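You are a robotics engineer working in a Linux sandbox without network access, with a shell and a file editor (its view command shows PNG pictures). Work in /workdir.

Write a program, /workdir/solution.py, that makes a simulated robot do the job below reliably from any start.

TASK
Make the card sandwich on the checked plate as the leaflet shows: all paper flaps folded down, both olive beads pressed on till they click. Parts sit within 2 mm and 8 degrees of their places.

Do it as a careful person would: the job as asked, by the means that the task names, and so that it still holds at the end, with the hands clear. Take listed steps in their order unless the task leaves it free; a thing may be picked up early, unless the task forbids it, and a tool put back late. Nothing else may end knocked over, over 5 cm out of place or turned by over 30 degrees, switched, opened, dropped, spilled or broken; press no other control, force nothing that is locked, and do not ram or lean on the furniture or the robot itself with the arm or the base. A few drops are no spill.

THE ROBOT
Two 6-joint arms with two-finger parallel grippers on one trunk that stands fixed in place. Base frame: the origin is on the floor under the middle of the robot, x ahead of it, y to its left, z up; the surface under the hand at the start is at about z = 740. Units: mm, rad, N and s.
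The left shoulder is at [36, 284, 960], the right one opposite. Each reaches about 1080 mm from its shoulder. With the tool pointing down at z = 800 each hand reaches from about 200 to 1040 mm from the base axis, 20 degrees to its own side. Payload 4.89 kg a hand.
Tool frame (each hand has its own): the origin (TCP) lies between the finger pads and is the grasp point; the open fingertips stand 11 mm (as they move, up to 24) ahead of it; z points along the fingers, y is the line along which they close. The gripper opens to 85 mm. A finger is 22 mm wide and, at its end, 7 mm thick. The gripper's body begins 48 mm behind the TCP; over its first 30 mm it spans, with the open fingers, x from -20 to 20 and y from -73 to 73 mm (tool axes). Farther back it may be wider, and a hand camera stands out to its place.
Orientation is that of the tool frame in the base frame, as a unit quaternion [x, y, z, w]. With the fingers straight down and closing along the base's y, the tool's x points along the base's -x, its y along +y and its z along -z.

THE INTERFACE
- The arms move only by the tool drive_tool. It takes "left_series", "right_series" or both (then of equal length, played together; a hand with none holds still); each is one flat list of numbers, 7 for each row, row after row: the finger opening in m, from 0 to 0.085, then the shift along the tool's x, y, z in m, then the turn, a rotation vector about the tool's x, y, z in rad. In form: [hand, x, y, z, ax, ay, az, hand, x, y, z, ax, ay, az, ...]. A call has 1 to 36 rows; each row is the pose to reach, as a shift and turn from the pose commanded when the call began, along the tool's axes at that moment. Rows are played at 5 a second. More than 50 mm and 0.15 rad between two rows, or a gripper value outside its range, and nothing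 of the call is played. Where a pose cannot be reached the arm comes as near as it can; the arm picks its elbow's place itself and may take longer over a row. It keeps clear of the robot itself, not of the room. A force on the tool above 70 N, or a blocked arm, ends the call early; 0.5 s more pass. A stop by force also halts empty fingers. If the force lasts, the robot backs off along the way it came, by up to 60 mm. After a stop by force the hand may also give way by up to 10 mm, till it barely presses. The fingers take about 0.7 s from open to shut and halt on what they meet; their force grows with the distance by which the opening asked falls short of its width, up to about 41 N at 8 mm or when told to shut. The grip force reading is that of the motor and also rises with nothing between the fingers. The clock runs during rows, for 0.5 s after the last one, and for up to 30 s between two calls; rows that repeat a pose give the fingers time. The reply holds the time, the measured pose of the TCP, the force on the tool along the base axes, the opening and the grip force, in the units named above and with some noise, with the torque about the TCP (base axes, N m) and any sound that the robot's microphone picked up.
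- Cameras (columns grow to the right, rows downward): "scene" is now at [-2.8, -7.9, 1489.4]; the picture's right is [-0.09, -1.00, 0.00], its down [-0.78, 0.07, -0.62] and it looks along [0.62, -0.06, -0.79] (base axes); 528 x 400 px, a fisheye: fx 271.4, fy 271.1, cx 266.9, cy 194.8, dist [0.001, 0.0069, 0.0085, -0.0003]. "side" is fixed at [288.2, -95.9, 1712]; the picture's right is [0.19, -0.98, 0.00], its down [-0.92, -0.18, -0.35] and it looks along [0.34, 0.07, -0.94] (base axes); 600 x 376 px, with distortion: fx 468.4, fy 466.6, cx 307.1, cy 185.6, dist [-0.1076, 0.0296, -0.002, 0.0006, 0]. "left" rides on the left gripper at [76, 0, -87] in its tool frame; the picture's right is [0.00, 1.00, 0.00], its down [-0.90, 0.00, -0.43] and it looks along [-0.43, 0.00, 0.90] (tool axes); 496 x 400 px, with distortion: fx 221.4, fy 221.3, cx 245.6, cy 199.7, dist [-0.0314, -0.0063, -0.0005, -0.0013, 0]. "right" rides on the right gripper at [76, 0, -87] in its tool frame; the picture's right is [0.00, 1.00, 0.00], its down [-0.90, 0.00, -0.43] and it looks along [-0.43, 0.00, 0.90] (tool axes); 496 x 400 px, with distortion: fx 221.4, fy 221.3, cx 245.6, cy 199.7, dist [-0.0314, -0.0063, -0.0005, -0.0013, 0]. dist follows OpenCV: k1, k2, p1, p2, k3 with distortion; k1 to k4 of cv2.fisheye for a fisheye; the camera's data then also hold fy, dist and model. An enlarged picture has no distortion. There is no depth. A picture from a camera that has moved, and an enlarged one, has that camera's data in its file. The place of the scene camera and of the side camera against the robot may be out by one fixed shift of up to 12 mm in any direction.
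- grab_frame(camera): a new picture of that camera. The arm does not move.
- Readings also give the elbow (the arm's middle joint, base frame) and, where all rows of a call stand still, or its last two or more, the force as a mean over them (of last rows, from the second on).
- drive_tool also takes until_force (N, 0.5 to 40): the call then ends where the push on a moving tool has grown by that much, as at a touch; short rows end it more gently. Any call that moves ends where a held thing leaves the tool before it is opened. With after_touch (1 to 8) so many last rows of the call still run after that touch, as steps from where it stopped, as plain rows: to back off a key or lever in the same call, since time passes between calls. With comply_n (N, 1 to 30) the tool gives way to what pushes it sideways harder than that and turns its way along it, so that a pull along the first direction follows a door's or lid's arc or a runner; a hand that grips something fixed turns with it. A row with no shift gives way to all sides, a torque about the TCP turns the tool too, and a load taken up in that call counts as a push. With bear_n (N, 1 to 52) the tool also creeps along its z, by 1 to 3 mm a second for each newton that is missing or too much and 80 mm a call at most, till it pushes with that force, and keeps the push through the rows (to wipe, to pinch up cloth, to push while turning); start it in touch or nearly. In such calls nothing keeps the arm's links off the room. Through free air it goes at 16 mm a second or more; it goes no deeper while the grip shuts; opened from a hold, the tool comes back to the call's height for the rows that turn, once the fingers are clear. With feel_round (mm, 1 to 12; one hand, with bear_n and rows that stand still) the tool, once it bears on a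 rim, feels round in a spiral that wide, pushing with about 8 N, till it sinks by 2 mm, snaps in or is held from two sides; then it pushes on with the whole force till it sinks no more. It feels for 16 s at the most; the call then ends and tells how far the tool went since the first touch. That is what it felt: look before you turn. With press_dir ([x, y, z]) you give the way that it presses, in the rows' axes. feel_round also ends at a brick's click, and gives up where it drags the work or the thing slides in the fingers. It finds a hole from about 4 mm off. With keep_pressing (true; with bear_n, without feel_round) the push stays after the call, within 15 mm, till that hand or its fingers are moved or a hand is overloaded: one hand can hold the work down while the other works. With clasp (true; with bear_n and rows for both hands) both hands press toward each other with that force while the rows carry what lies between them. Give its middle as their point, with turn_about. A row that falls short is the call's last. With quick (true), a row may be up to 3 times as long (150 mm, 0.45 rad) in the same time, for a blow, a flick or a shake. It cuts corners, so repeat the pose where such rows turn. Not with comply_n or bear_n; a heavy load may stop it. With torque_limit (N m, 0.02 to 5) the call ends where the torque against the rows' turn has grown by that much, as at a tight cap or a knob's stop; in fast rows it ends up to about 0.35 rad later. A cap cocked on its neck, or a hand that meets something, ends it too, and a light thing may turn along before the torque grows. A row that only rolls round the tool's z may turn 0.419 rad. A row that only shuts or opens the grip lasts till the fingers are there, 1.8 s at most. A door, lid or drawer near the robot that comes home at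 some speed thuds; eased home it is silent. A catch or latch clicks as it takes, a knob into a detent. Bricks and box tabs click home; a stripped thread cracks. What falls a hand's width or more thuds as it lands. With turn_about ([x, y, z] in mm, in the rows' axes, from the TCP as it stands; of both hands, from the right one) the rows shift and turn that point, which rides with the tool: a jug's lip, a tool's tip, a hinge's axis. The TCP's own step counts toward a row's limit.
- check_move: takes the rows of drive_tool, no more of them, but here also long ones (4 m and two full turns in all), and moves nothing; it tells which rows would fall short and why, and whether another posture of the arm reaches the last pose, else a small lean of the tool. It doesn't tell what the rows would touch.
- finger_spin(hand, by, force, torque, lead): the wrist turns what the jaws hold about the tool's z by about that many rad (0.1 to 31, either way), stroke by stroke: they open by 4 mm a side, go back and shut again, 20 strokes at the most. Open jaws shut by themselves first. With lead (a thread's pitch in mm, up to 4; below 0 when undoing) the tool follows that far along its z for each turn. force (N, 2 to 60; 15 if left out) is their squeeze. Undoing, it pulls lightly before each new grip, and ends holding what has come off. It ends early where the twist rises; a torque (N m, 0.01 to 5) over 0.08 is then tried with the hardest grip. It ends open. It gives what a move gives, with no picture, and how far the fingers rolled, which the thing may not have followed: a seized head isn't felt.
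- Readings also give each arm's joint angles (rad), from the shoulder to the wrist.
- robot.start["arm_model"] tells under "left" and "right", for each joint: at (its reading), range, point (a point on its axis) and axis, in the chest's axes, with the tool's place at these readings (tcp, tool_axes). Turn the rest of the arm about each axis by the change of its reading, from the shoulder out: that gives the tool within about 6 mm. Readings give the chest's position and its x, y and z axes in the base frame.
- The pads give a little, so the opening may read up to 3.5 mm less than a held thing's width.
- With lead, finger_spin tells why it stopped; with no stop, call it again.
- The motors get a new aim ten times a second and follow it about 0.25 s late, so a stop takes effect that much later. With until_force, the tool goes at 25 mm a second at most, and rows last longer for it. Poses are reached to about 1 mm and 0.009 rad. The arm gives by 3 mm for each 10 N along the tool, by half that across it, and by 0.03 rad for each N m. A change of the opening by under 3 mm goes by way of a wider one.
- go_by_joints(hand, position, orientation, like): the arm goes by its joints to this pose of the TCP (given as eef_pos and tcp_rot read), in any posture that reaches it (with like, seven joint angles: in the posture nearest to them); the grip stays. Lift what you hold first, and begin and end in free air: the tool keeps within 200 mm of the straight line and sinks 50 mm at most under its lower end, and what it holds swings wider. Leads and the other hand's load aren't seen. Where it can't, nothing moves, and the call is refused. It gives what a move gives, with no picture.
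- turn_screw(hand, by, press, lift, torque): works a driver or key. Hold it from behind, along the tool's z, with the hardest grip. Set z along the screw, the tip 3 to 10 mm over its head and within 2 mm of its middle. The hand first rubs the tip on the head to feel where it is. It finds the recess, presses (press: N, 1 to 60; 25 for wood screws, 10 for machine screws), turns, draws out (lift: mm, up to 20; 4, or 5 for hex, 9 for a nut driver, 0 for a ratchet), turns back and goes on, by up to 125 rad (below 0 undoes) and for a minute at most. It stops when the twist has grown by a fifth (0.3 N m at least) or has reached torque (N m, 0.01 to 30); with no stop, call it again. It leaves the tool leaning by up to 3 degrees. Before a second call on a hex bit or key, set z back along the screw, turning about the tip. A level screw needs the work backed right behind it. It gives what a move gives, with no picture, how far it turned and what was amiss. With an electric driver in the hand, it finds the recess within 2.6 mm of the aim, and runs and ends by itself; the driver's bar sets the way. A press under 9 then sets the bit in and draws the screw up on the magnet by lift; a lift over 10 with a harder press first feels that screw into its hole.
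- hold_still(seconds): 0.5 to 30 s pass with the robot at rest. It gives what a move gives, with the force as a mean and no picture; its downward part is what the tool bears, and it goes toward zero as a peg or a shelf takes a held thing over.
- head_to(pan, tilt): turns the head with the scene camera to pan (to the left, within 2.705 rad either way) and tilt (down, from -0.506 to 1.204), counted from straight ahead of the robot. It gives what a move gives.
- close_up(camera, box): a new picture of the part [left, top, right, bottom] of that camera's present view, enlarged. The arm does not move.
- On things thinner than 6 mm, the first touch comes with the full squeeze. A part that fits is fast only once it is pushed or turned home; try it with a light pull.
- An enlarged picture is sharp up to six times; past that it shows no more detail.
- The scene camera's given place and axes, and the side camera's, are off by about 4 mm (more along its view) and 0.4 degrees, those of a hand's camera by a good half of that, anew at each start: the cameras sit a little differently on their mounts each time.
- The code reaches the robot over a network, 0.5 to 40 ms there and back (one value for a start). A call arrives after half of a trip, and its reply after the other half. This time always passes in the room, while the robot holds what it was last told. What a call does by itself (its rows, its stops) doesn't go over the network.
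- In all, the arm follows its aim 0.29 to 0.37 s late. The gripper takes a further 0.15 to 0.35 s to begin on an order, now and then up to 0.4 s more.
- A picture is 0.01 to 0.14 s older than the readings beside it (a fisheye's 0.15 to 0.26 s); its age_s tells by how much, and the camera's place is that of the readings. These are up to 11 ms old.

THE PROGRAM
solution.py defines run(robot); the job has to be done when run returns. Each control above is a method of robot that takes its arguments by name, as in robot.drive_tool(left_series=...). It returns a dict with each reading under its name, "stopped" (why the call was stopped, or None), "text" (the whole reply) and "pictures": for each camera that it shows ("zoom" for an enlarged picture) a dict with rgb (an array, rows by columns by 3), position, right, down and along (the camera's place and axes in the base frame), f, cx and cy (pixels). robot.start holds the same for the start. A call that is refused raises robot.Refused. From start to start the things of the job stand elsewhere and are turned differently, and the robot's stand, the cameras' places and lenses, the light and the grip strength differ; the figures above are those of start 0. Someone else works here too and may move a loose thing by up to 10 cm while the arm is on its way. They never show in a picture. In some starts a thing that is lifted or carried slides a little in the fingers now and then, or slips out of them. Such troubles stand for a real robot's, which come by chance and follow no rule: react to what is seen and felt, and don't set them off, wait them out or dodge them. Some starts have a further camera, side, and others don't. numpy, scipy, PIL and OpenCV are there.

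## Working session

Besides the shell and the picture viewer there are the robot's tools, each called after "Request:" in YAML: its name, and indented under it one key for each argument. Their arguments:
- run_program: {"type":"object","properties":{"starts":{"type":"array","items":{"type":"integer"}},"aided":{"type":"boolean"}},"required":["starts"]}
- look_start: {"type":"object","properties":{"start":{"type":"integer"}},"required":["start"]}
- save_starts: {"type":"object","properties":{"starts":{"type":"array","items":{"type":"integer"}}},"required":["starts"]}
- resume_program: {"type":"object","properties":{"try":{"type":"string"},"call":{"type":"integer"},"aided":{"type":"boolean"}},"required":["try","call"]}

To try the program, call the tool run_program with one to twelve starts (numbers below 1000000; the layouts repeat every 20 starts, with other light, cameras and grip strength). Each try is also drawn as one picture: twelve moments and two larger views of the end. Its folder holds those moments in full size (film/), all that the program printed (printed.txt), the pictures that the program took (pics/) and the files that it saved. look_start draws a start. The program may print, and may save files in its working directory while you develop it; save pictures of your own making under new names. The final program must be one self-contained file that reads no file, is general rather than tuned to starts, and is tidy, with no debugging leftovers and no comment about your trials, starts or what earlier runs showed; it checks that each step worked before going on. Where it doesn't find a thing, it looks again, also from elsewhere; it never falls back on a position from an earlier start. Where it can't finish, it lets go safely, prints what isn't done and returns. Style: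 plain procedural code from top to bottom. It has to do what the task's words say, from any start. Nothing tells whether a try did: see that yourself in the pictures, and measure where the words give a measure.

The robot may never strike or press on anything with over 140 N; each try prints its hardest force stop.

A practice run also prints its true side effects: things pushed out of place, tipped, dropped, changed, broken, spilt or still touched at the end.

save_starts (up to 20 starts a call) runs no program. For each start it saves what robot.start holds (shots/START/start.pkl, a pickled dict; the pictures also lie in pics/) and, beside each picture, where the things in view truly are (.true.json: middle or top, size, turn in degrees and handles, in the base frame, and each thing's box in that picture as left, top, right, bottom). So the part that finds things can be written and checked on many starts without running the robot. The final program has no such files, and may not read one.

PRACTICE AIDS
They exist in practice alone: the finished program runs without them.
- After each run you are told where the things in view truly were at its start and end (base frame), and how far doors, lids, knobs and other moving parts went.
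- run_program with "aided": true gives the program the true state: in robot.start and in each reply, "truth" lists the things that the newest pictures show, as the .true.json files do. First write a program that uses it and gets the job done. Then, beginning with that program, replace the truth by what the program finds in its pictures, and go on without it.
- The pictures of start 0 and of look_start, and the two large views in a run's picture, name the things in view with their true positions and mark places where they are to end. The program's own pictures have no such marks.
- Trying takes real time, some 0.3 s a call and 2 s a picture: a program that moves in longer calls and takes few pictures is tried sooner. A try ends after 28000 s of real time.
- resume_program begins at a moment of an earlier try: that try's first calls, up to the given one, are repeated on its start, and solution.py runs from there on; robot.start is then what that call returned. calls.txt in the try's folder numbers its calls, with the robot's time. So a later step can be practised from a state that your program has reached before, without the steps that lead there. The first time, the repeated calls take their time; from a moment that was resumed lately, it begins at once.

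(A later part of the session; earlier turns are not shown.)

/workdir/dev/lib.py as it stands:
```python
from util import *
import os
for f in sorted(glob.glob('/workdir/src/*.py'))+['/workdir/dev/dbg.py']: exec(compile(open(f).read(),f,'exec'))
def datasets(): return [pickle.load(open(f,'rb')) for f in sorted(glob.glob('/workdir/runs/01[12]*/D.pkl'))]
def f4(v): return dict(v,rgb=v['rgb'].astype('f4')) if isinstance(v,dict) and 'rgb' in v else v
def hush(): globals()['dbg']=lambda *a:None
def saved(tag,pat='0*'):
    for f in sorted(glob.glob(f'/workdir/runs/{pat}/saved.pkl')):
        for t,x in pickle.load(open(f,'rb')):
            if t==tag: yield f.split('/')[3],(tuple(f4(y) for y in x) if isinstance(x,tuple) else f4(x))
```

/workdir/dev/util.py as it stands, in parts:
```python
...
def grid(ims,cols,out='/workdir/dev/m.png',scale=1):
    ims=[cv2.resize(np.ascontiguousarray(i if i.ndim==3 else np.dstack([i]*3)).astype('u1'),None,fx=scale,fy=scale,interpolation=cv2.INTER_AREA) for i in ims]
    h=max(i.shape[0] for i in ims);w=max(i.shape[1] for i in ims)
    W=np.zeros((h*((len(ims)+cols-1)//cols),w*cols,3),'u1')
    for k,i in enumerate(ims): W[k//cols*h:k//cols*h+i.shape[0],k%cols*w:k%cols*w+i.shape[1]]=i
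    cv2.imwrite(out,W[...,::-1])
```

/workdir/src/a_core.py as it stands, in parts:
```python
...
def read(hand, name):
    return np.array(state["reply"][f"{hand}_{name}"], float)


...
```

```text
truly, at the start (base frame, mm): pale bread tile middle [557.0, 115.0, 767.0], turned -90.0 degrees; punched lettuce card middle [733.0, -265.0, 766.0], turned -86.0 degrees; punched ham card middle [733.0, 195.0, 766.0], turned -96.0 degrees; punched cheese card middle [733.0, -160.0, 766.0], turned -82.0 degrees; punched onion card middle [645.0, -265.0, 766.0], turned -93.0 degrees; dark bread tile middle [557.0, -185.0, 767.0], turned -90.0 degrees; punched bacon card middle [645.0, 90.0, 766.0], turned -86.0 degrees; punched tomato card middle [733.0, 90.0, 766.0], turned -96.0 degrees; punched egg card middle [645.0, 195.0, 766.0], turned -82.0 degrees; seeded bread tile middle [645.0, -160.0, 767.0], turned -90.0 degrees; olive bead middle [524.0, -77.0, 762.0], turned 53.0 degrees; olive bead middle [544.0, -133.0, 762.0], turned 145.0 degrees; pale bread tile left flap middle [557.0, 146.0, 775.0], turned to 70.0 degrees (shut 180.0, open 0.0); pale bread tile near flap middle [524.0, 115.0, 775.0], turned to 60.0 degrees (shut 180.0, open 0.0); pale bread tile far flap middle [589.0, 115.0, 775.0], turned to 64.0 degrees (shut 180.0, open 0.0); pale bread tile right flap middle [557.0, 84.0, 775.0], turned to 67.0 degrees (shut 180.0, open 0.0)
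truly, at the end (base frame, mm): pale bread tile middle [616.0, -35.0, 769.0], turned -90.0 degrees; punched lettuce card middle [615.0, -35.0, 774.0], turned -90.0 degrees; punched ham card middle [615.0, -35.0, 777.0], turned -90.0 degrees; punched cheese card middle [616.0, -35.0, 780.0], turned -90.0 degrees; punched onion card middle [616.0, -36.0, 783.0], turned -90.0 degrees; dark bread tile middle [615.0, -35.0, 788.0], turned -90.0 degrees; punched bacon card middle [616.0, -35.0, 793.0], turned -90.0 degrees; punched tomato card middle [616.0, -35.0, 796.0], turned -90.0 degrees; punched egg card middle [616.0, -35.0, 799.0], turned -90.0 degrees; seeded bread tile middle [615.0, -35.0, 804.0], turned -91.0 degrees; olive bead middle [604.0, -24.0, 819.0], turned 10.0 degrees; olive bead middle [626.0, -46.0, 819.0], turned 102.0 degrees; blue napkin middle [644.0, -507.0, 764.0], its own corners [[699.0, -451.0, 779.0], [635.0, -461.0, 753.0], [592.0, -610.0, 773.0], [722.0, -535.0, 754.0]], 25% lying open; yellow napkin middle [730.0, 441.0, 763.0], its own corners [[683.0, 455.0, 740.0], [653.0, 406.0, 792.0], [830.0, 419.0, 768.0], [771.0, 405.0, 740.0]], 20% lying open; dark bread tile right flap middle [615.0, -58.0, 791.0], turned to 180.0 degrees (shut 180.0, open 0.0)
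truly, parts that move: pale bread tile left flap turns from 180 (shut) to 0 (open) degrees: 70 at the start, 69.9 to 180 on the way, 180 at the end; pale bread tile near flap turns from 180 (shut) to 0 (open) degrees: 60 at the start, 60 to 180 on the way, 180 at the end; pale bread tile far flap turns from 180 (shut) to 0 (open) degrees: 64 at the start, 64 to 180 on the way, 180 at the end; pale bread tile right flap turns from 180 (shut) to 0 (open) degrees: 67 at the start, 67 to 180 on the way, 180 at the end; dark bread tile far flap turns from 180 (shut) to 0 (open) degrees: 64 at the start, 64 to 180 on the way, 180 at the end; dark bread tile right flap turns from 180 (shut) to 0 (open) degrees: 67 at the start, 66.9 to 180 on the way, 180 at the end; dark bread tile left flap turns from 180 (shut) to 0 (open) degrees: 70 at the start, 69.8 to 180 on the way, 180 at the end; dark bread tile near flap turns from 180 (shut) to 0 (open) degrees: 60 at the start, 60 to 180 on the way, 180 at the end

start 55: the program ran to its end; ended at 531 s after 344 calls; force stops 0; side effects: none; picture: runs/028_start55/film.png
truly, at the start (base frame, mm): pale bread tile middle [557.0, 115.0, 767.0], turned -90.0 degrees; punched lettuce card middle [733.0, -265.0, 766.0], turned -86.0 degrees; punched ham card middle [733.0, 195.0, 766.0], turned -96.0 degrees; punched cheese card middle [733.0, -160.0, 766.0], turned -82.0 degrees; punched onion card middle [645.0, -265.0, 766.0], turned -93.0 degrees; dark bread tile middle [557.0, -185.0, 767.0], turned -90.0 degrees; punched bacon card middle [645.0, 90.0, 766.0], turned -86.0 degrees; punched tomato card middle [733.0, 90.0, 766.0], turned -96.0 degrees; punched egg card middle [645.0, 195.0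, 766.0], turned -82.0 degrees; seeded bread tile middle [645.0, -160.0, 767.0], turned -90.0 degrees; olive bead middle [791.0, 90.0, 750.0], turned 142.0 degrees; olive bead middle [462.0, -89.0, 750.0], turned -161.0 degrees; dark bread tile near flap middle [524.0, -185.0, 775.0], turned to 60.0 degrees (shut 180.0, open 0.0); dark bread tile right flap middle [557.0, -216.0, 775.0], turned to 67.0 degrees (shut 180.0, open 0.0); dark bread tile left flap middle [557.0, -155.0, 775.0], turned to 70.0 degrees (shut 180.0, open 0.0); dark bread tile far flap middle [589.0, -185.0, 775.0], turned to 64.0 degrees (shut 180.0, open 0.0)
truly, at the end (base frame, mm): pale bread tile middle [614.0, -35.0, 769.0], turned -90.0 degrees; punched lettuce card middle [615.0, -35.0, 774.0], turned -90.0 degrees; punched ham card middle [615.0, -35.0, 777.0], turned -90.0 degrees; punched cheese card middle [615.0, -35.0, 780.0], turned -90.0 degrees; punched onion card middle [615.0, -35.0, 783.0], turned -90.0 degrees; dark bread tile middle [615.0, -35.0, 788.0], turned -90.0 degrees; punched bacon card middle [615.0, -35.0, 793.0], turned -90.0 degrees; punched tomato card middle [615.0, -35.0, 796.0], turned -90.0 degrees; punched egg card middle [614.0, -35.0, 799.0], turned -91.0 degrees; seeded bread tile middle [615.0, -35.0, 804.0], turned -91.0 degrees; olive bead middle [626.0, -46.0, 819.0], turned 99.0 degrees; olive bead middle [604.0, -24.0, 819.0], turned 156.0 degrees; blue napkin middle [644.0, -508.0, 764.0], its own corners [[699.0, -451.0, 779.0], [635.0, -461.0, 753.0], [592.0, -610.0, 773.0], [722.0, -535.0, 754.0]], 25% lying open; yellow napkin middle [731.0, 440.0, 763.0], its own corners [[683.0, 455.0, 740.0], [653.0, 406.0, 792.0], [830.0, 419.0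, 768.0], [771.0, 405.0, 740.0]], 20% lying open; dark bread tile right flap middle [615.0, -59.0, 791.0], turned to 180.0 degrees (shut 180.0, open 0.0)
truly, parts that move: dark bread tile near flap turns from 180 (shut) to 0 (open) degrees: 60 at the start, 60 to 180 on the way, 180 at the end; dark bread tile right flap turns from 180 (shut) to 0 (open) degrees: 67 at the start, 66.9 to 180 on the way, 180 at the end; dark bread tile left flap turns from 180 (shut) to 0 (open) degrees: 70 at the start, 69.8 to 180 on the way, 180 at the end; dark bread tile far flap turns from 180 (shut) to 0 (open) degrees: 64 at the start, 64 to 180 on the way, 180 at the end; pale bread tile right flap turns from 180 (shut) to 0 (open) degrees: 67 at the start, 67 to 180 on the way, 180 at the end; pale bread tile far flap turns from 180 (shut) to 0 (open) degrees: 64 at the start, 64 to 180 on the way, 180 at the end; pale bread tile left flap turns from 180 (shut) to 0 (open) degrees: 70 at the start, 69.9 to 180 on the way, 180 at the end; pale bread tile near flap turns from 180 (shut) to 0 (open) degrees: 60 at the start, 60 to 180 on the way, 180 at the end

start 56: the program ran to its end; ended at 734 s after 463 calls; force stops 0; side effects: none; picture: runs/028_start56/film.png
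truly, at the start (base frame, mm): pale bread tile middle [657.0, 115.0, 767.0], turned -90.0 degrees; punched lettuce card middle [833.0, -265.0, 766.0], turned -86.0 degrees; punched ham card middle [833.0, 195.0, 766.0], turned -96.0 degrees; punched cheese card middle [833.0, -160.0, 766.0], turned -82.0 degrees; punched onion card middle [745.0, -265.0, 766.0], turned -93.0 degrees; dark bread tile middle [657.0, -185.0, 767.0], turned -90.0 degrees; punched bacon card middle [745.0, 90.0, 766.0], turned -86.0 degrees; punched tomato card middle [833.0, 90.0, 766.0], turned -96.0 degrees; punched egg card middle [745.0, 195.0, 766.0], turned -82.0 degrees; seeded bread tile middle [745.0, -160.0, 767.0], turned -90.0 degrees; olive bead middle [643.0, 227.0, 762.0], turned -179.0 degrees; olive bead middle [649.0, -333.0, 748.0], turned -163.0 degrees; pale bread tile near flap middle [624.0, 115.0, 775.0], turned to 60.0 degrees (shut 180.0, open 0.0); pale bread tile left flap middle [657.0, 146.0, 775.0], turned to 70.0 degrees (shut 180.0, open 0.0); pale bread tile right flap middle [657.0, 85.0, 775.0], turned to 67.0 degrees (shut 180.0, open 0.0); pale bread tile far flap middle [689.0, 115.0, 775.0], turned to 64.0 degrees (shut 180.0, open 0.0)
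truly, at the end (base frame, mm): pale bread tile middle [717.0, -37.0, 769.0], turned -90.0 degrees; punched lettuce card middle [717.0, -36.0, 774.0], turned -89.0 degrees; punched ham card middle [717.0, -36.0, 777.0], turned -90.0 degrees; punched cheese card middle [716.0, -36.0, 780.0], turned -90.0 degrees; punched onion card middle [717.0, -36.0, 783.0], turned -90.0 degrees; dark bread tile middle [717.0, -36.0, 788.0], turned -90.0 degrees; punched bacon card middle [716.0, -36.0, 793.0], turned -90.0 degrees; punched tomato card middle [716.0, -36.0, 796.0], turned -90.0 degrees; punched egg card middle [716.0, -37.0, 799.0], turned -90.0 degrees; seeded bread tile middle [716.0, -37.0, 804.0], turned -90.0 degrees; olive bead middle [728.0, -47.0, 819.0], turned 113.0 degrees; olive bead middle [705.0, -25.0, 819.0], turned 157.0 degrees; blue napkin middle [744.0, -507.0, 764.0], its own corners [[799.0, -451.0, 779.0], [735.0, -461.0, 753.0], [692.0, -610.0, 773.0], [822.0, -535.0, 754.0]], 25% lying open
truly, parts that move: pale bread tile near flap turns from 180 (shut) to 0 (open) degrees: 60 at the start, 60 to 180 on the way, 180 at the end; pale bread tile left flap turns from 180 (shut) to 0 (open) degrees: 70 at the start, 69.9 to 180 on the way, 180 at the end; pale bread tile right flap turns from 180 (shut) to 0 (open) degrees: 67 at the start, 67 to 180 on the way, 180 at the end; pale bread tile far flap turns from 180 (shut) to 0 (open) degrees: 64 at the start, 64 to 180 on the way, 180 at the end; dark bread tile right flap turns from 180 (shut) to 0 (open) degrees: 67 at the start, 66.9 to 180 on the way, 180 at the end; dark bread tile far flap turns from 180 (shut) to 0 (open) degrees: 64 at the start, 64 to 180 on the way, 180 at the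 end; dark bread tile near flap turns from 180 (shut) to 0 (open) degrees: 60 at the start, 60 to 180 on the way, 180 at the end; dark bread tile left flap turns from 180 (shut) to 0 (open) degrees: 70 at the start, 69.8 to 180 on the way, 180 at the end

start 57: the program ran to its end; ended at 562 s after 360 calls; force stops 0; side effects: none; picture: runs/028_start57/film.png
truly, at the start (base frame, mm): pale bread tile middle [557.0, 115.0, 767.0], turned -90.0 degrees; punched lettuce card middle [733.0, -265.0, 766.0], turned -86.0 degrees; punched ham card middle [733.0, 195.0, 766.0], turned -96.0 degrees; punched cheese card middle [733.0, -160.0, 766.0], turned -82.0 degrees; punched onion card middle [645.0, -265.0, 766.0], turned -93.0 degrees; dark bread tile middle [557.0, -185.0, 767.0], turned -90.0 degrees; punched bacon card middle [645.0, 90.0, 766.0], turned -86.0 degrees; punched tomato card middle [733.0, 90.0, 766.0], turned -96.0 degrees; punched egg card middle [645.0, 195.0, 766.0], turned -82.0 degrees; seeded bread tile middle [645.0, -160.0, 767.0], turned -90.0 degrees; olive bead middle [823.0, 204.0, 750.0], turned -99.0 degrees; olive bead middle [734.0, 12.0, 762.0], turned -136.0 degrees; dark bread tile right flap middle [557.0, -216.0, 775.0], turned to 67.0 degrees (shut 180.0, open 0.0); dark bread tile far flap middle [589.0, -185.0, 775.0], turned to 64.0 degrees (shut 180.0, open 0.0); dark bread tile near flap middle [524.0, -185.0, 775.0], turned to 60.0 degrees (shut 180.0, open 0.0); dark bread tile left flap middle [557.0, -155.0, 775.0], turned to 70.0 degrees (shut 180.0, open 0.0)
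truly, at the end (base frame, mm): pale bread tile middle [615.0, -35.0, 769.0], turned -90.0 degrees; punched lettuce card middle [615.0, -35.0, 774.0], turned -90.0 degrees; punched ham card middle [615.0, -34.0, 777.0], turned -90.0 degrees; punched cheese card middle [614.0, -34.0, 780.0], turned -90.0 degrees; punched onion card middle [615.0, -35.0, 783.0], turned -90.0 degrees; dark bread tile middle [614.0, -35.0, 788.0], turned -90.0 degrees; punched bacon card middle [615.0, -35.0, 793.0], turned -91.0 degrees; punched tomato card middle [614.0, -35.0, 796.0], turned -89.0 degrees; punched egg card middle [614.0, -35.0, 799.0], turned -89.0 degrees; seeded bread tile middle [615.0, -35.0, 804.0], turned -91.0 degrees; olive bead middle [626.0, -46.0, 819.0], turned -145.0 degrees; olive bead middle [604.0, -24.0, 819.0], turned -137.0 degrees; blue napkin middle [644.0, -508.0, 764.0], its own corners [[699.0, -451.0, 779.0], [635.0, -461.0, 753.0], [592.0, -610.0, 773.0], [722.0, -535.0, 754.0]], 25% lying open; yellow napkin middle [731.0, 440.0, 763.0], its own corners [[683.0, 455.0, 740.0], [653.0, 406.0, 792.0], [830.0, 419.0, 768.0], [771.0, 405.0, 740.0]], 20% lying open; dark bread tile right flap middle [614.0, -59.0, 791.0], turned to 180.0 degrees (shut 180.0, open 0.0)
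truly, parts that move: dark bread tile right flap turns from 180 (shut) to 0 (open) degrees: 67 at the start, 66.9 to 180 on the way, 180 at the end; dark bread tile far flap turns from 180 (shut) to 0 (open) degrees: 64 at the start, 64 to 180 on the way, 180 at the end; dark bread tile near flap turns from 180 (shut) to 0 (open) degrees: 60 at the start, 60 to 180 on the way, 180 at the end; dark bread tile left flap turns from 180 (shut) to 0 (open) degrees: 70 at the start, 69.8 to 180 on the way, 180 at the end; pale bread tile right flap turns from 180 (shut) to 0 (open) degrees: 67 at the start, 67 to 180 on the way, 180 at the end; pale bread tile far flap turns from 180 (shut) to 0 (open) degrees: 64 at the start, 64 to 180 on the way, 180 at the end; pale bread tile left flap turns from 180 (shut) to 0 (open) degrees: 70 at the start, 69.9 to 180 on the way, 180 at the end; pale bread tile near flap turns from 180 (shut) to 0 (open) degrees: 60 at the start, 60 to 180 on the way, 180 at the end

start 58: the program ran to its end; ended at 542 s after 344 calls; force stops 0; side effects: none; picture: runs/028_start58/film.png
truly, at the start (base frame, mm): pale bread tile middle [557.0, 115.0, 767.0], turned -90.0 degrees; punched lettuce card middle [733.0, -265.0, 766.0], turned -86.0 degrees; punched ham card middle [733.0, 195.0, 766.0], turned -96.0 degrees; punched cheese card middle [733.0, -160.0, 766.0], turned -82.0 degrees; punched onion card middle [645.0, -265.0, 766.0], turned -93.0 degrees; dark bread tile middle [557.0, -185.0, 767.0], turned -90.0 degrees; punched bacon card middle [645.0, 90.0, 766.0], turned -86.0 degrees; punched tomato card middle [733.0, 90.0, 766.0], turned -96.0 degrees; punched egg card middle [645.0, 195.0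, 766.0], turned -82.0 degrees; seeded bread tile middle [645.0, -160.0, 767.0], turned -90.0 degrees; olive bead middle [822.0, 200.0, 750.0], turned -17.0 degrees; olive bead middle [488.0, -186.0, 750.0], turned -81.0 degrees; pale bread tile left flap middle [557.0, 145.0, 775.0], turned to 70.0 degrees (shut 180.0, open 0.0); dark bread tile near flap middle [524.0, -185.0, 775.0], turned to 60.0 degrees (shut 180.0, open 0.0); dark bread tile right flap middle [557.0, -216.0, 775.0], turned to 67.0 degrees (shut 180.0, open 0.0); pale bread tile near flap middle [524.0, 115.0, 775.0], turned to 60.0 degrees (shut 180.0, open 0.0)
truly, at the end (base frame, mm): pale bread tile middle [616.0, -36.0, 769.0], turned -90.0 degrees; punched lettuce card middle [616.0, -36.0, 774.0], turned -91.0 degrees; punched ham card middle [616.0, -36.0, 777.0], turned -91.0 degrees; punched cheese card middle [616.0, -36.0, 780.0], turned -91.0 degrees; punched onion card middle [616.0, -36.0, 783.0], turned -91.0 degrees; dark bread tile middle [616.0, -36.0, 788.0], turned -91.0 degrees; punched bacon card middle [616.0, -36.0, 793.0], turned -90.0 degrees; punched tomato card middle [616.0, -36.0, 796.0], turned -90.0 degrees; punched egg card middle [616.0, -36.0, 799.0], turned -91.0 degrees; seeded bread tile middle [616.0, -36.0, 804.0], turned -89.0 degrees; olive bead middle [627.0, -47.0, 819.0], turned -63.0 degrees; olive bead middle [605.0, -25.0, 819.0], turned -124.0 degrees; blue napkin middle [644.0, -508.0, 764.0], its own corners [[699.0, -451.0, 779.0], [635.0, -461.0, 753.0], [592.0, -610.0, 773.0], [722.0, -535.0, 754.0]], 25% lying open; yellow napkin middle [731.0, 440.0, 763.0], its own corners [[683.0, 455.0, 740.0], [653.0, 406.0, 792.0], [830.0, 419.0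, 768.0], [771.0, 405.0, 740.0]], 20% lying open; dark bread tile right flap middle [616.0, -59.0, 791.0], turned to 180.0 degrees (shut 180.0, open 0.0)
truly, parts that move: pale bread tile left flap turns from 180 (shut) to 0 (open) degrees: 70 at the start, 69.9 to 180 on the way, 180 at the end; dark bread tile near flap turns from 180 (shut) to 0 (open) degrees: 60 at the start, 60 to 180 on the way, 180 at the end; dark bread tile right flap turns from 180 (shut) to 0 (open) degrees: 67 at the start, 66.9 to 180 on the way, 180 at the end; pale bread tile near flap turns from 180 (shut) to 0 (open) degrees: 60 at the start, 60 to 180 on the way, 180 at the end; dark bread tile left flap turns from 180 (shut) to 0 (open) degrees: 70 at the start, 69.8 to 180 on the way, 180 at the end; dark bread tile far flap turns from 180 (shut) to 0 (open) degrees: 64 at the start, 64 to 180 on the way, 180 at the end; pale bread tile right flap turns from 180 (shut) to 0 (open) degrees: 67 at the start, 67 to 180 on the way, 180 at the end; pale bread tile far flap turns from 180 (shut) to 0 (open) degrees: 64 at the start, 64 to 180 on the way, 180 at the end

start 59: the program ran to its end; ended at 644 s after 409 calls; force stops 0; side effects: none; picture: runs/028_start59/film.png
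truly, at the start (base frame, mm): pale bread tile middle [557.0, 165.0, 767.0], turned -90.0 degrees; punched lettuce card middle [733.0, -215.0, 766.0], turned -86.0 degrees; punched ham card middle [733.0, 245.0, 766.0], turned -96.0 degrees; punched cheese card middle [733.0, -110.0, 766.0], turned -82.0 degrees; punched onion card middle [645.0, -215.0, 766.0], turned -93.0 degrees; dark bread tile middle [557.0, -135.0, 767.0], turned -90.0 degrees; punched bacon card middle [645.0, 140.0, 766.0], turned -86.0 degrees; punched tomato card middle [733.0, 140.0, 766.0], turned -96.0 degrees; punched egg card middle [645.0, 245.0, 766.0], turned -82.0 degrees; seeded bread tile middle [645.0, -110.0, 767.0], turned -90.0 degrees; olive bead middle [461.0, 73.0, 748.0], turned 63.0 degrees; olive bead middle [768.0, -305.0, 750.0], turned -103.0 degrees; pale bread tile left flap middle [557.0, 195.0, 775.0], turned to 70.0 degrees (shut 180.0, open 0.0); pale bread tile far flap middle [589.0, 165.0, 775.0], turned to 64.0 degrees (shut 180.0, open 0.0); pale bread tile near flap middle [524.0, 165.0, 775.0], turned to 60.0 degrees (shut 180.0, open 0.0); pale bread tile right flap middle [557.0, 134.0, 775.0], turned to 67.0 degrees (shut 180.0, open 0.0)
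truly, at the end (base frame, mm): pale bread tile middle [615.0, 15.0, 769.0], turned -90.0 degrees; punched lettuce card middle [615.0, 14.0, 774.0], turned -90.0 degrees; punched ham card middle [616.0, 14.0, 777.0], turned -90.0 degrees; punched cheese card middle [615.0, 15.0, 780.0], turned -89.0 degrees; punched onion card middle [616.0, 14.0, 783.0], turned -90.0 degrees; dark bread tile middle [615.0, 14.0, 788.0], turned -90.0 degrees; punched bacon card middle [615.0, 15.0, 793.0], turned -90.0 degrees; punched tomato card middle [615.0, 15.0, 796.0], turned -90.0 degrees; punched egg card middle [615.0, 15.0, 799.0], turned -90.0 degrees; seeded bread tile middle [615.0, 15.0, 804.0], turned -89.0 degrees; olive bead middle [604.0, 26.0, 819.0], turned 67.0 degrees; olive bead middle [626.0, 4.0, 819.0], turned -172.0 degrees; blue napkin middle [644.0, -458.0, 764.0], its own corners [[699.0, -401.0, 779.0], [635.0, -411.0, 753.0], [592.0, -560.0, 773.0], [722.0, -485.0, 754.0]], 25% lying open; yellow napkin middle [731.0, 490.0, 763.0], its own corners [[683.0, 505.0, 740.0], [653.0, 456.0, 792.0], [830.0, 469.0, 768.0], [771.0, 455.0, 740.0]], 20% lying open
truly, parts that move: pale bread tile left flap turns from 180 (shut) to 0 (open) degrees: 70 at the start, 69.9 to 180 on the way, 180 at the end; pale bread tile far flap turns from 180 (shut) to 0 (open) degrees: 64 at the start, 64 to 180 on the way, 180 at the end; pale bread tile near flap turns from 180 (shut) to 0 (open) degrees: 60 at the start, 60 to 180 on the way, 180 at the end; pale bread tile right flap turns from 180 (shut) to 0 (open) degrees: 67 at the start, 67 to 180 on the way, 180 at the end; dark bread tile far flap turns from 180 (shut) to 0 (open) degrees: 64 at the start,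 64 to 180 on the way, 180 at the end; dark bread tile right flap turns from 180 (shut) to 0 (open) degrees: 67 at the start, 66.9 to 180 on the way, 180 at the end; dark bread tile left flap turns from 180 (shut) to 0 (open) degrees: 70 at the start, 69.8 to 180 on the way, 180 at the end; dark bread tile near flap turns from 180 (shut) to 0 (open) degrees: 60 at the start, 60 to 180 on the way, 180 at the end
```

```bash
cd /workdir/dev; for s in 49 56 57 59; do python sum3.py 028_start$s 420; done; cat ../runs/028_*/printed.txt
```

```text
## 028_start49
pale bread: | [557 65 769] grip752.5/60 13 H H True 0.062
lettuce: | [733 -315 767] grip755.4/69 27 H[0 0 0|0 1] H True 0.051
ham: | [733 145 766] grip754.8/63 26 H H True 0.025
cheese: | [733 -210 767] grip755.3/54 28 H H True 0.039
onion: | [645 -315 767] grip756.1/56 26 H[0 -1 -1|0 -1] H[0 0 -1|7 0] True 0.061
dark bread: | [557 -235 769] grip754.4/60 12 H[-1 -1 0|0 0] H S4@804.1 True 0.056
bacon: | [645 40 767] grip754.3/65 26 H[0 0 0|0 1] H[0 0 0|0 1] True 0.037
tomato: | [734 40 766] grip754.5/58 26 H H S4@804.7 True 0.029
egg: | [645 145 767] grip756.8/62 27 H H S4@806.4 True 0.037
seeded bread: | [645 -210 770] grip754.8/56 27 H H S4@804.3 True 0.03
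bead left: grip742.6/16 32  snap  snap
bead right: grip741.4/16 31 S3@741.1 grip743.3/16 30 grip814.5/16 30  snap  snap
## 028_start56
pale bread: | [657 116 770] grip755.3/60 18 H[1 1 0|1 0] H[0 0 2|0 1] True 0.067
lettuce: | [833 -265 767] grip755.1/69 27 H H[0 0 1|0 0] True 0.041
ham: | [833 196 766] grip754.9/64 27 H[0 1 -1|1 -1] H True 0.021
cheese: | [833 -159 767] grip755.4/54 29 H H True 0.04
onion: | [745 -265 767] grip754.9/56 28 H[0 0 -1|0 -1] H True 0.099
dark bread: | [658 -185 770] grip755.3/60 19 H H[0 0 0|0 -1] True 0.038
bacon: | [745 91 767] grip754.5/66 28 H[0 1 0|1 -1] H True 0.038
tomato: | [833 91 766] grip754.7/58 26 H[0 0 0|0 -1] H[0 0 0|0 1] True 0.012
egg: | [745 196 767] grip755.1/62 26 H[1 1 0|0 0] H True 0.022
seeded bread: | [745 -160 770] grip755.0/57 26 H H True 0.032
bead left: grip754.8/16 32 S@839.8 grip741.6/15 32 S3@741.9 grip742.5/16 32 grip814.7/16 31  snap  snap
bead right: grip764.9/16 32 S3@740.5 grip742.9/16 32 grip815.4/16 32  snap  snap
## 028_start57
pale bread: | [557 115 770] grip755.3/60 17 H[0 0 0|0 -1] H True 0.039 S@783.1
lettuce: | [733 -265 766] grip754.5/69 28 H H True 0.044
ham: | [733 195 767] grip755.8/64 24 H H True 0.024
cheese: | [733 -160 766] grip753.8/54 25 H H True 0.041
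onion: | [645 -265 767] grip756.3/56 26 H[1 0 0|0 0] H True 0.082
dark bread: | [557 -185 769] grip755.1/60 17 H H[0 0 0|0 -1] True 0.03
bacon: | [645 90 766] grip756.6/66 26 H[0 0 0|0 -1] H True 0.034
tomato: | [733 90 766] grip754.2/58 23 H[0 0 0|1 -1] H True 0.021
egg: | [645 195 767] grip755.6/62 24 H H True 0.008
seeded bread: | [645 -160 769] grip752.9/56 28 H H True 0.034
bead left: grip755.5/16 29  snap  snap
bead right: grip742.8/15 29  snap  snap
## 028_start59
pale bread: | [557 164 769] grip753.3/60 22 H[1 -1 0|0 -1] H S4@802.5 True 0.046
lettuce: | [733 -215 766] grip754.5/69 36 H H[0 0 1|0 0] True 0.051
ham: | [733 245 766] grip754.5/64 40 H[0 -1 0|0 0] H[0 0 3|0 -1] True 0.02
cheese: | [733 -110 766] grip755.2/54 38 H H True 0.052
onion: | [645 -215 766] grip754.8/56 44 H[0 0 0|0 -1] H True 0.088
dark bread: | [557 -135 769] grip753.9/60 22 H[0 0 0|0 1] H True 0.058
bacon: | [645 140 766] grip754.7/65 37 H H True 0.045
tomato: | [733 140 767] grip756.0/58 45 H H True 0.028
egg: | [645 245 766] grip753.5/62 36 H[0 -1 0|0 -1] H True 0.055
seeded bread: | [645 -110 769] grip754.6/57 38 H H True 0.038
bead left: grip741.3/15 45 S3@740.8 grip742.8/15 45 grip815.1/16 45  snap  snap
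bead right: grip742.3/16 45  snap  snap
```

View /workdir/runs/028_start56/film.png

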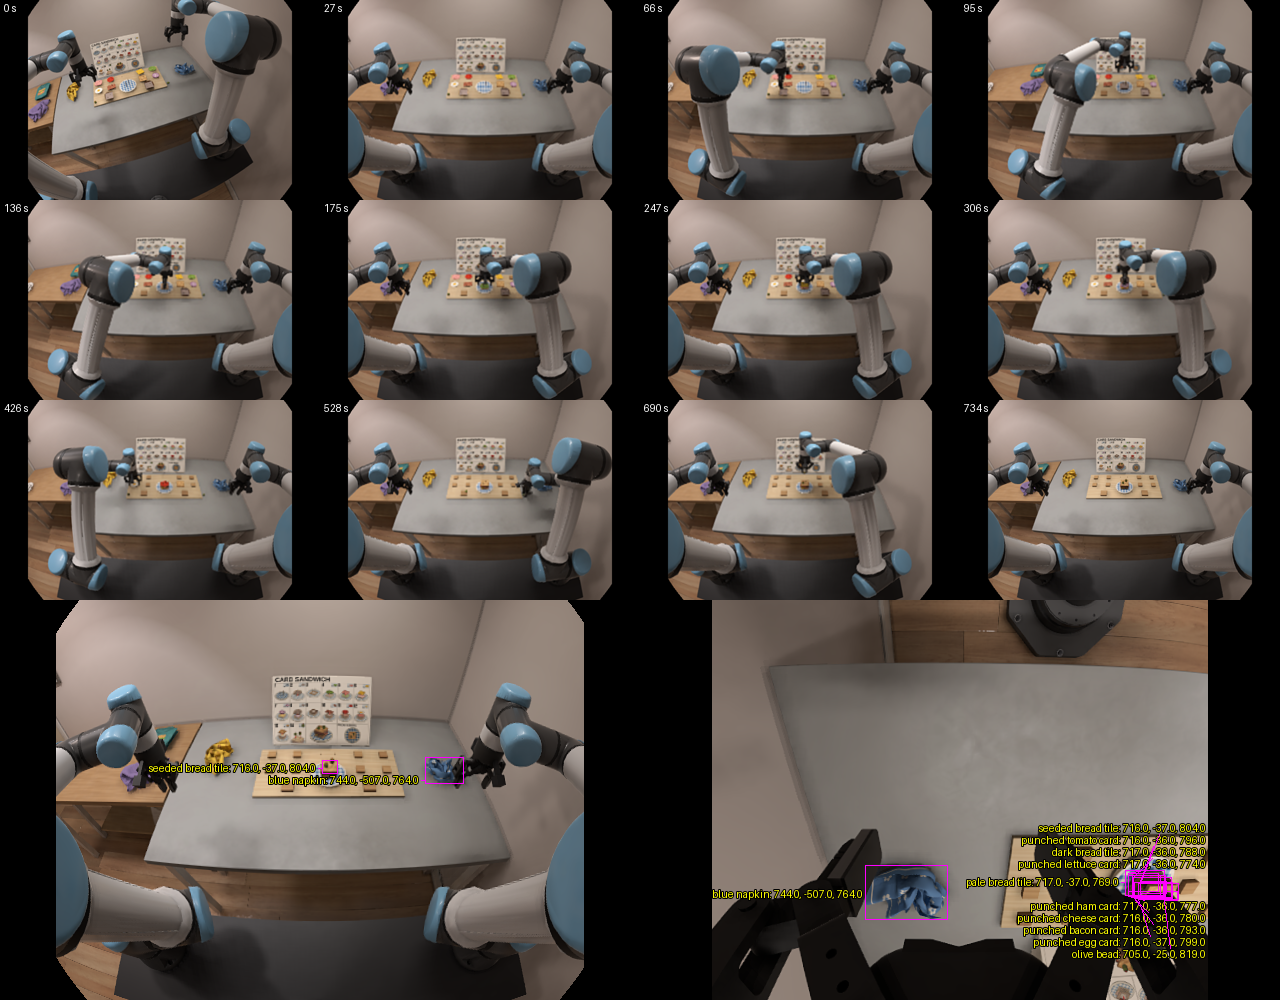

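```bash
cd /workdir/runs/028_start56; awk '/===== bead left/,0' log.txt | grep -v "grips\|track\| press \|  call {'until_force': [48]}.*\] *\[\]$" | cut -c1-260 | head -50; echo; grep -n "stopped" ../028_start57/log.txt | cut -c1-300
```

```text
[475] ===== bead left
[485] blob [644.36 227.72 765.79] [642.61 227.8  762.44] 0.349 [34, 33]
[485] cap [642.66 227.66 762.51] [ 0.05 -0.14  9.57] 0.325
[492]   call {'until_force': 8} l [644.2 227.7 809. ] [ -0.09   0.07 -74.89] tip 785.1 F [0.1, -0.3, -0.1] op 23.9 0.1  []
[492] again [ 0.91 -0.37]
[496]   call {'until_force': 4} l [643.1 227.6 779. ] [ -0.09   0.07 -74.89] tip 755.1 F [-0.2, 0.2, 0.5] op 23.9 0.1  []
[498] grip l [643.  227.6 779.1] [ -0.09   0.07 -74.89] tip 754.8 F [-0.6, 0.3, 0.0] op 15.8 31.9  []
[502]   call {} l [692.9  21.9 863.8] [ -0.11   0.31 -50.82] tip 839.8 F [-0.7, 0.4, 0.1] op 4.0 0.1 stopped in row 15 (left hand): the held thing left the tool; the commanded pose is now the []
[515] blob [ 648.63 -328.11  765.79] [ 649.11 -332.55  749.97] 0.219 [0, 2]
[515] bead [ 649.88 -333.06  748.51    0.22   -0.96    0.14] 0.168 0.045
[524]   call {'until_force': 8} r [ 649.7 -338.8  795.7] [ -0.05  -0.25 -76.76] tip 772.0 F [0.3, -0.5, -0.2] op 27.2 0.0  []
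[524] again [-0.2  -0.87]
[528]   call {'until_force': 4} r [ 651.9 -337.7  765.5] [ -0.05  -0.25 -76.76] tip 741.8 F [-0.7, -0.4, -0.5] op 27.2 0.0  []
[532] grip r [ 651.7 -338.6  765.9] [ -0.02   0.16 -76.76] tip 741.6 F [0.1, 0.3, -0.3] op 15.4 31.8  []
[542]   call {'until_force': 3} r [530.9   1.1 766.2] [ -0.16   0.   -90.08] tip 741.9 F [-0.2, 0.2, -0.7] op 15.4 31.0 stopped in row 16 (right hand): the force on the tool changed by as much as was asked; the []
[554] blob [530.14   5.7  748.29] [530.69   7.62 749.69] 0.338 [7, 0]
[554] bead [531.34   6.96 748.28  -0.04  -1.     0.06] 0.251 0.051
[563]   call {'until_force': 8} l [531.  -14.7 792.6] [30.15 -1.09 87.73] tip 768.9 F [-0.3, -0.2, 0.4] op 28.3 0.0  []
[563] again [ 0.32 -0.31]
[566]   call {'until_force': 4} l [530.8  -0.2 766.8] [30.15 -1.09 87.73] tip 743.1 F [0.0, -0.2, -0.1] op 28.3 0.1  []
[569] grip l [530.8  -0.3 766.8] [30.15 -1.09 87.73] tip 742.5 F [0.5, 0.0, -0.4] op 15.8 31.7  []
[578]   call {'until_force': 5} l [705.8  -6.9 831.2] [-59.75   2.47  87.38] tip 806.9 F [-0.9, -0.7, 0.3] op 16.2 32.1  []
[579]   call {'until_force': 5} l [705.6  -7.2 829.2] [-59.75   2.47  87.38] tip 804.9 F [0.7, -2.2, -0.1] op 16.2 31.5  []
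[590] blob [705.1  -25.11 819.29] [705.12 -25.02 822.54] 0.745 [36, 35]
[590] cap [705.01 -25.41 820.43] [-0.1  -0.39  7.39] 0.349
[593]   call {'until_force': 8} l [705.9 -24.9 868.7] [  0.11  -0.04 -45.9 ] tip 844.9 F [-0.1, 0.0, -0.3] op 26.9 0.0  []
[593] again [ 0.52 -0.1 ]
[596]   call {'until_force': 4} l [705.  -25.5 839. ] [  0.11  -0.04 -45.9 ] tip 815.2 F [0.2, -0.3, 0.2] op 26.9 0.0  []
[599] grip l [705.  -25.5 839. ] [  0.11  -0.04 -45.9 ] tip 814.7 F [-0.5, -0.5, -0.4] op 15.7 30.9  []
[601]   call {} l [704.  -25.4 837.6] [  0.11  -0.04 -45.8 ] tip 813.3 F [0.4, 0.1, 2.2] op 15.7 31.4  ['heard: snap']
[608] blob [705.01 -25.41 820.43] [704.48 -24.72 821.49] 0.754 [35, 34]
[608] cap [704.38 -25.09 819.25] [-0.09 -0.38  7.26] 0.417
[608] ===== bead right
[612] blob [952.05  99.3  765.79] [935.56 103.68 786.21] 0.623 [10, 8]
[612] bead [935.97 103.88 786.27  -0.41  -0.18   0.91] 1.145 1.082
[631] blob [664.5   97.04 765.79] [662.9   97.49 772.53] 0.208 [16, 19]
[631] cap [652.11  99.96 762.3 ] [-10.78   2.47  -0.73] 0.354
[631] bead [661.69  97.75 771.94  -0.98   0.19  -0.05] 0.323 0.102
[637]   call {'until_force': 8} l [661.3  98.  818.7] [  0.33  -0.15 -10.44] tip 795.0 F [0.3, -0.6, -0.1] op 27.7 0.0  []
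[637] again [0.31 1.22]
[640]   call {'until_force': 4} l [660.8  97.6 789.1] [  0.    -0.   -10.78] tip 765.4 F [-0.4, -0.2, 0.2] op 27.7 0.0  []
[644] grip l [661.8  97.9 789.2] [  0.    -0.   -10.78] tip 764.9 F [-0.8, -0.5, -0.2] op 15.6 31.7  []
[652]   call {'until_force': 3} l [530.5 -74.6 764.8] [ -0.16  -0.   -89.84] tip 740.5 F [0.0, -0.9, 1.1] op 15.6 31.9 stopped in row 18 (left hand): the force on the tool changed by as much as was asked; the  []
[664] blob [530.14 -74.3  748.29] [529.35 -75.01 749.79] 0.166 [7, 0]
[664] bead [530.08 -74.34 748.17  -0.04   1.     0.08] 0.192 0.033
[673]   call {'until_force': 8} r [529.  -52.6 792.9] [-29.81  -1.31 -87.48] tip 769.2 F [0.0, -0.1, 0.2] op 27.6 0.0  []
[673] again [-0.12  0.14]
[676]   call {'until_force': 4} r [529.6 -67.8 766.5] [-29.81  -1.31 -87.48] tip 742.8 F [0.0, 0.5, -0.1] op 27.6 0.2  []
[680] grip r [529.8 -67.7 767.2] [-30.3   -1.34 -87.4 ] tip 742.9 F [1.0, 0.9, 0.3] op 15.5 32.5  []
[690] follow 0.051 [-0.78 -0.96  0.  ] -0.013

30:[123]   call {} l [615.8 -35.5 805.6] [  0.08   0.24 -90.  ] tip 783.1 F [2.1, -0.1, 0.5] op 40.2 0.0 stopped in row 3 (left hand): the held thing left the tool; the commanded pose is now the  []
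```

```bash
cd /workdir/dev; cat util.py | head -40; ls ../shots | tr '\n' ' '; ls ../runs/028_start44 ../runs/028_start44/pics | head -40; cat > lf.py <<'E'
import glob,cv2,numpy as np
ims=[]
for d in sorted(glob.glob('/workdir/runs/02[58]_*')):
    fs=sorted(glob.glob(d+'/pics/*zoom*.png'))
    if fs: ims.append(cv2.resize(cv2.imread(fs[0]),(400,360))[:200])
print(len(ims))
while len(ims)%4: ims.append(ims[0]*0)
cv2.imwrite('m.png',np.vstack([np.hstack(ims[i:i+4]) for i in range(0,len(ims),4)]))
E
python lf.py
```

```text
import json,glob,sys,numpy as np,cv2,pickle
np.set_printoptions(precision=2,suppress=True,linewidth=200)
def load(f):
    d=json.load(open(f.replace('.png','.json'))); d={k:(np.array(v) if isinstance(v,list) else v) for k,v in d.items()}
    d['rgb']=cv2.imread(f)[...,::-1].copy(); return d
def grid(ims,cols,out='/workdir/dev/m.png',scale=1):
    ims=[cv2.resize(np.ascontiguousarray(i if i.ndim==3 else np.dstack([i]*3)).astype('u1'),None,fx=scale,fy=scale,interpolation=cv2.INTER_AREA) for i in ims]
    h=max(i.shape[0] for i in ims);w=max(i.shape[1] for i in ims)
    W=np.zeros((h*((len(ims)+cols-1)//cols),w*cols,3),'u1')
    for k,i in enumerate(ims): W[k//cols*h:k//cols*h+i.shape[0],k%cols*w:k%cols*w+i.shape[1]]=i
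    cv2.imwrite(out,W[...,::-1])
0 1 10 11 12 13 14 15 16 17 18 19 2 3 4 5 6 7 8 9 ../runs/028_start44:
calls.txt
film
film.png
log.txt
pics
printed.txt
saved.pkl
solution.py
state_bacon.pkl
state_beads.pkl
state_cheese.pkl
state_dark.pkl
state_egg.pkl
state_ham.pkl
state_lettuce.pkl
state_onion.pkl
state_pale.pkl
state_seeded.pkl
state_tomato.pkl

../runs/028_start44/pics:
000_left.json
000_left.png
000_right.json
000_right.png
000_scene.json
000_scene.png
000_side.json
000_side.png
001_left.json
001_left.png
002_right.json
002_right.png
008_zoom.json
008_zoom.png
010_zoom.json
010_zoom.png
013_zoom.json
013_zoom.png
20
```

View /workdir/dev/m.png

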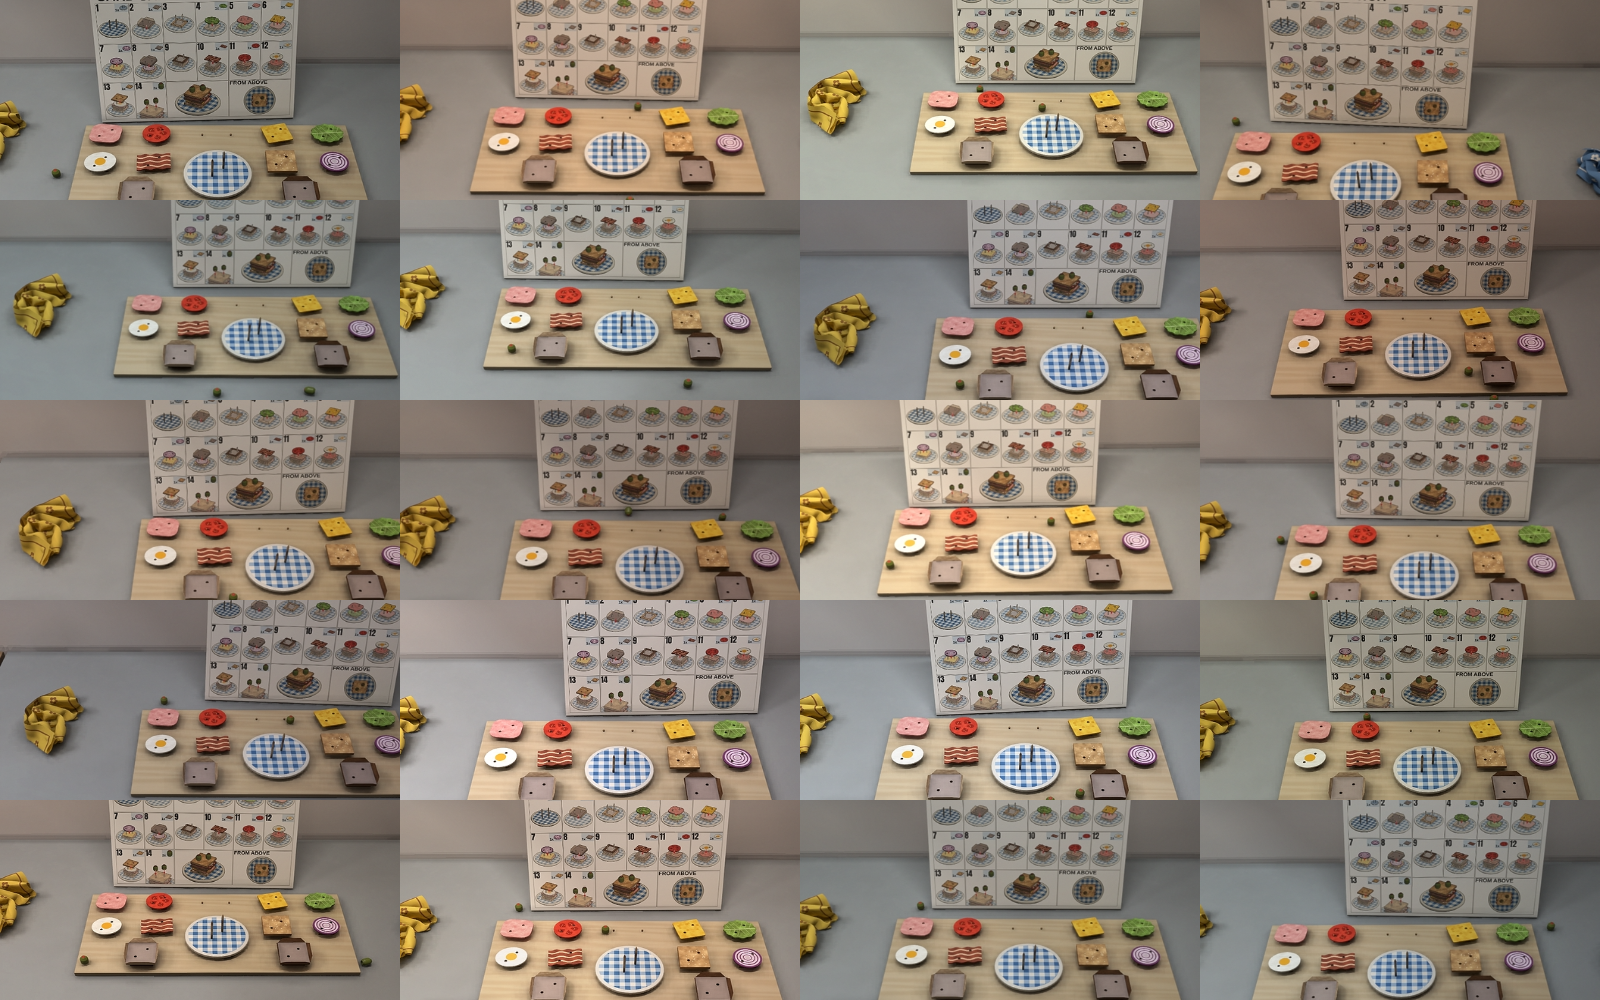

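```bash
cd /workdir/dev; cat > st.py <<'E'
exec(open('lib.py').read())
ims=[]
for s in (2,3,7):
    L=[x for _,x in saved('card',f'027_start{s}')]
    name=L[-1][0]; L=[x for x in L if x[0]==name]
    print(s,name,[x[1].round() for x in L[:4]])
    S=[x for _,x in saved('stack',f'027_start{s}')]
    ims+= [L[1][2]['rgb'].clip(0,255),L[1][3]['rgb'].clip(0,255),S[-1][2]['rgb'].clip(0,255)]
grid(ims,3,scale=0.6)
E
python st.py
```

```text
2 cheese [array([ 834., -210.,  765.]), array([ 739., -109.,  765.]), array([858., 423., 765.]), array([859., 423., 765.])]
3 cheese [array([685., -60., 765.]), array([579.,  52., 765.]), array([708., 571., 765.]), array([708., 571., 765.])]
7 pale bread [array([558.,  15., 765.]), array([ 607., -120.,  765.]), array([ 558., -284.,  765.]), array([ 558., -284.,  765.])]
```

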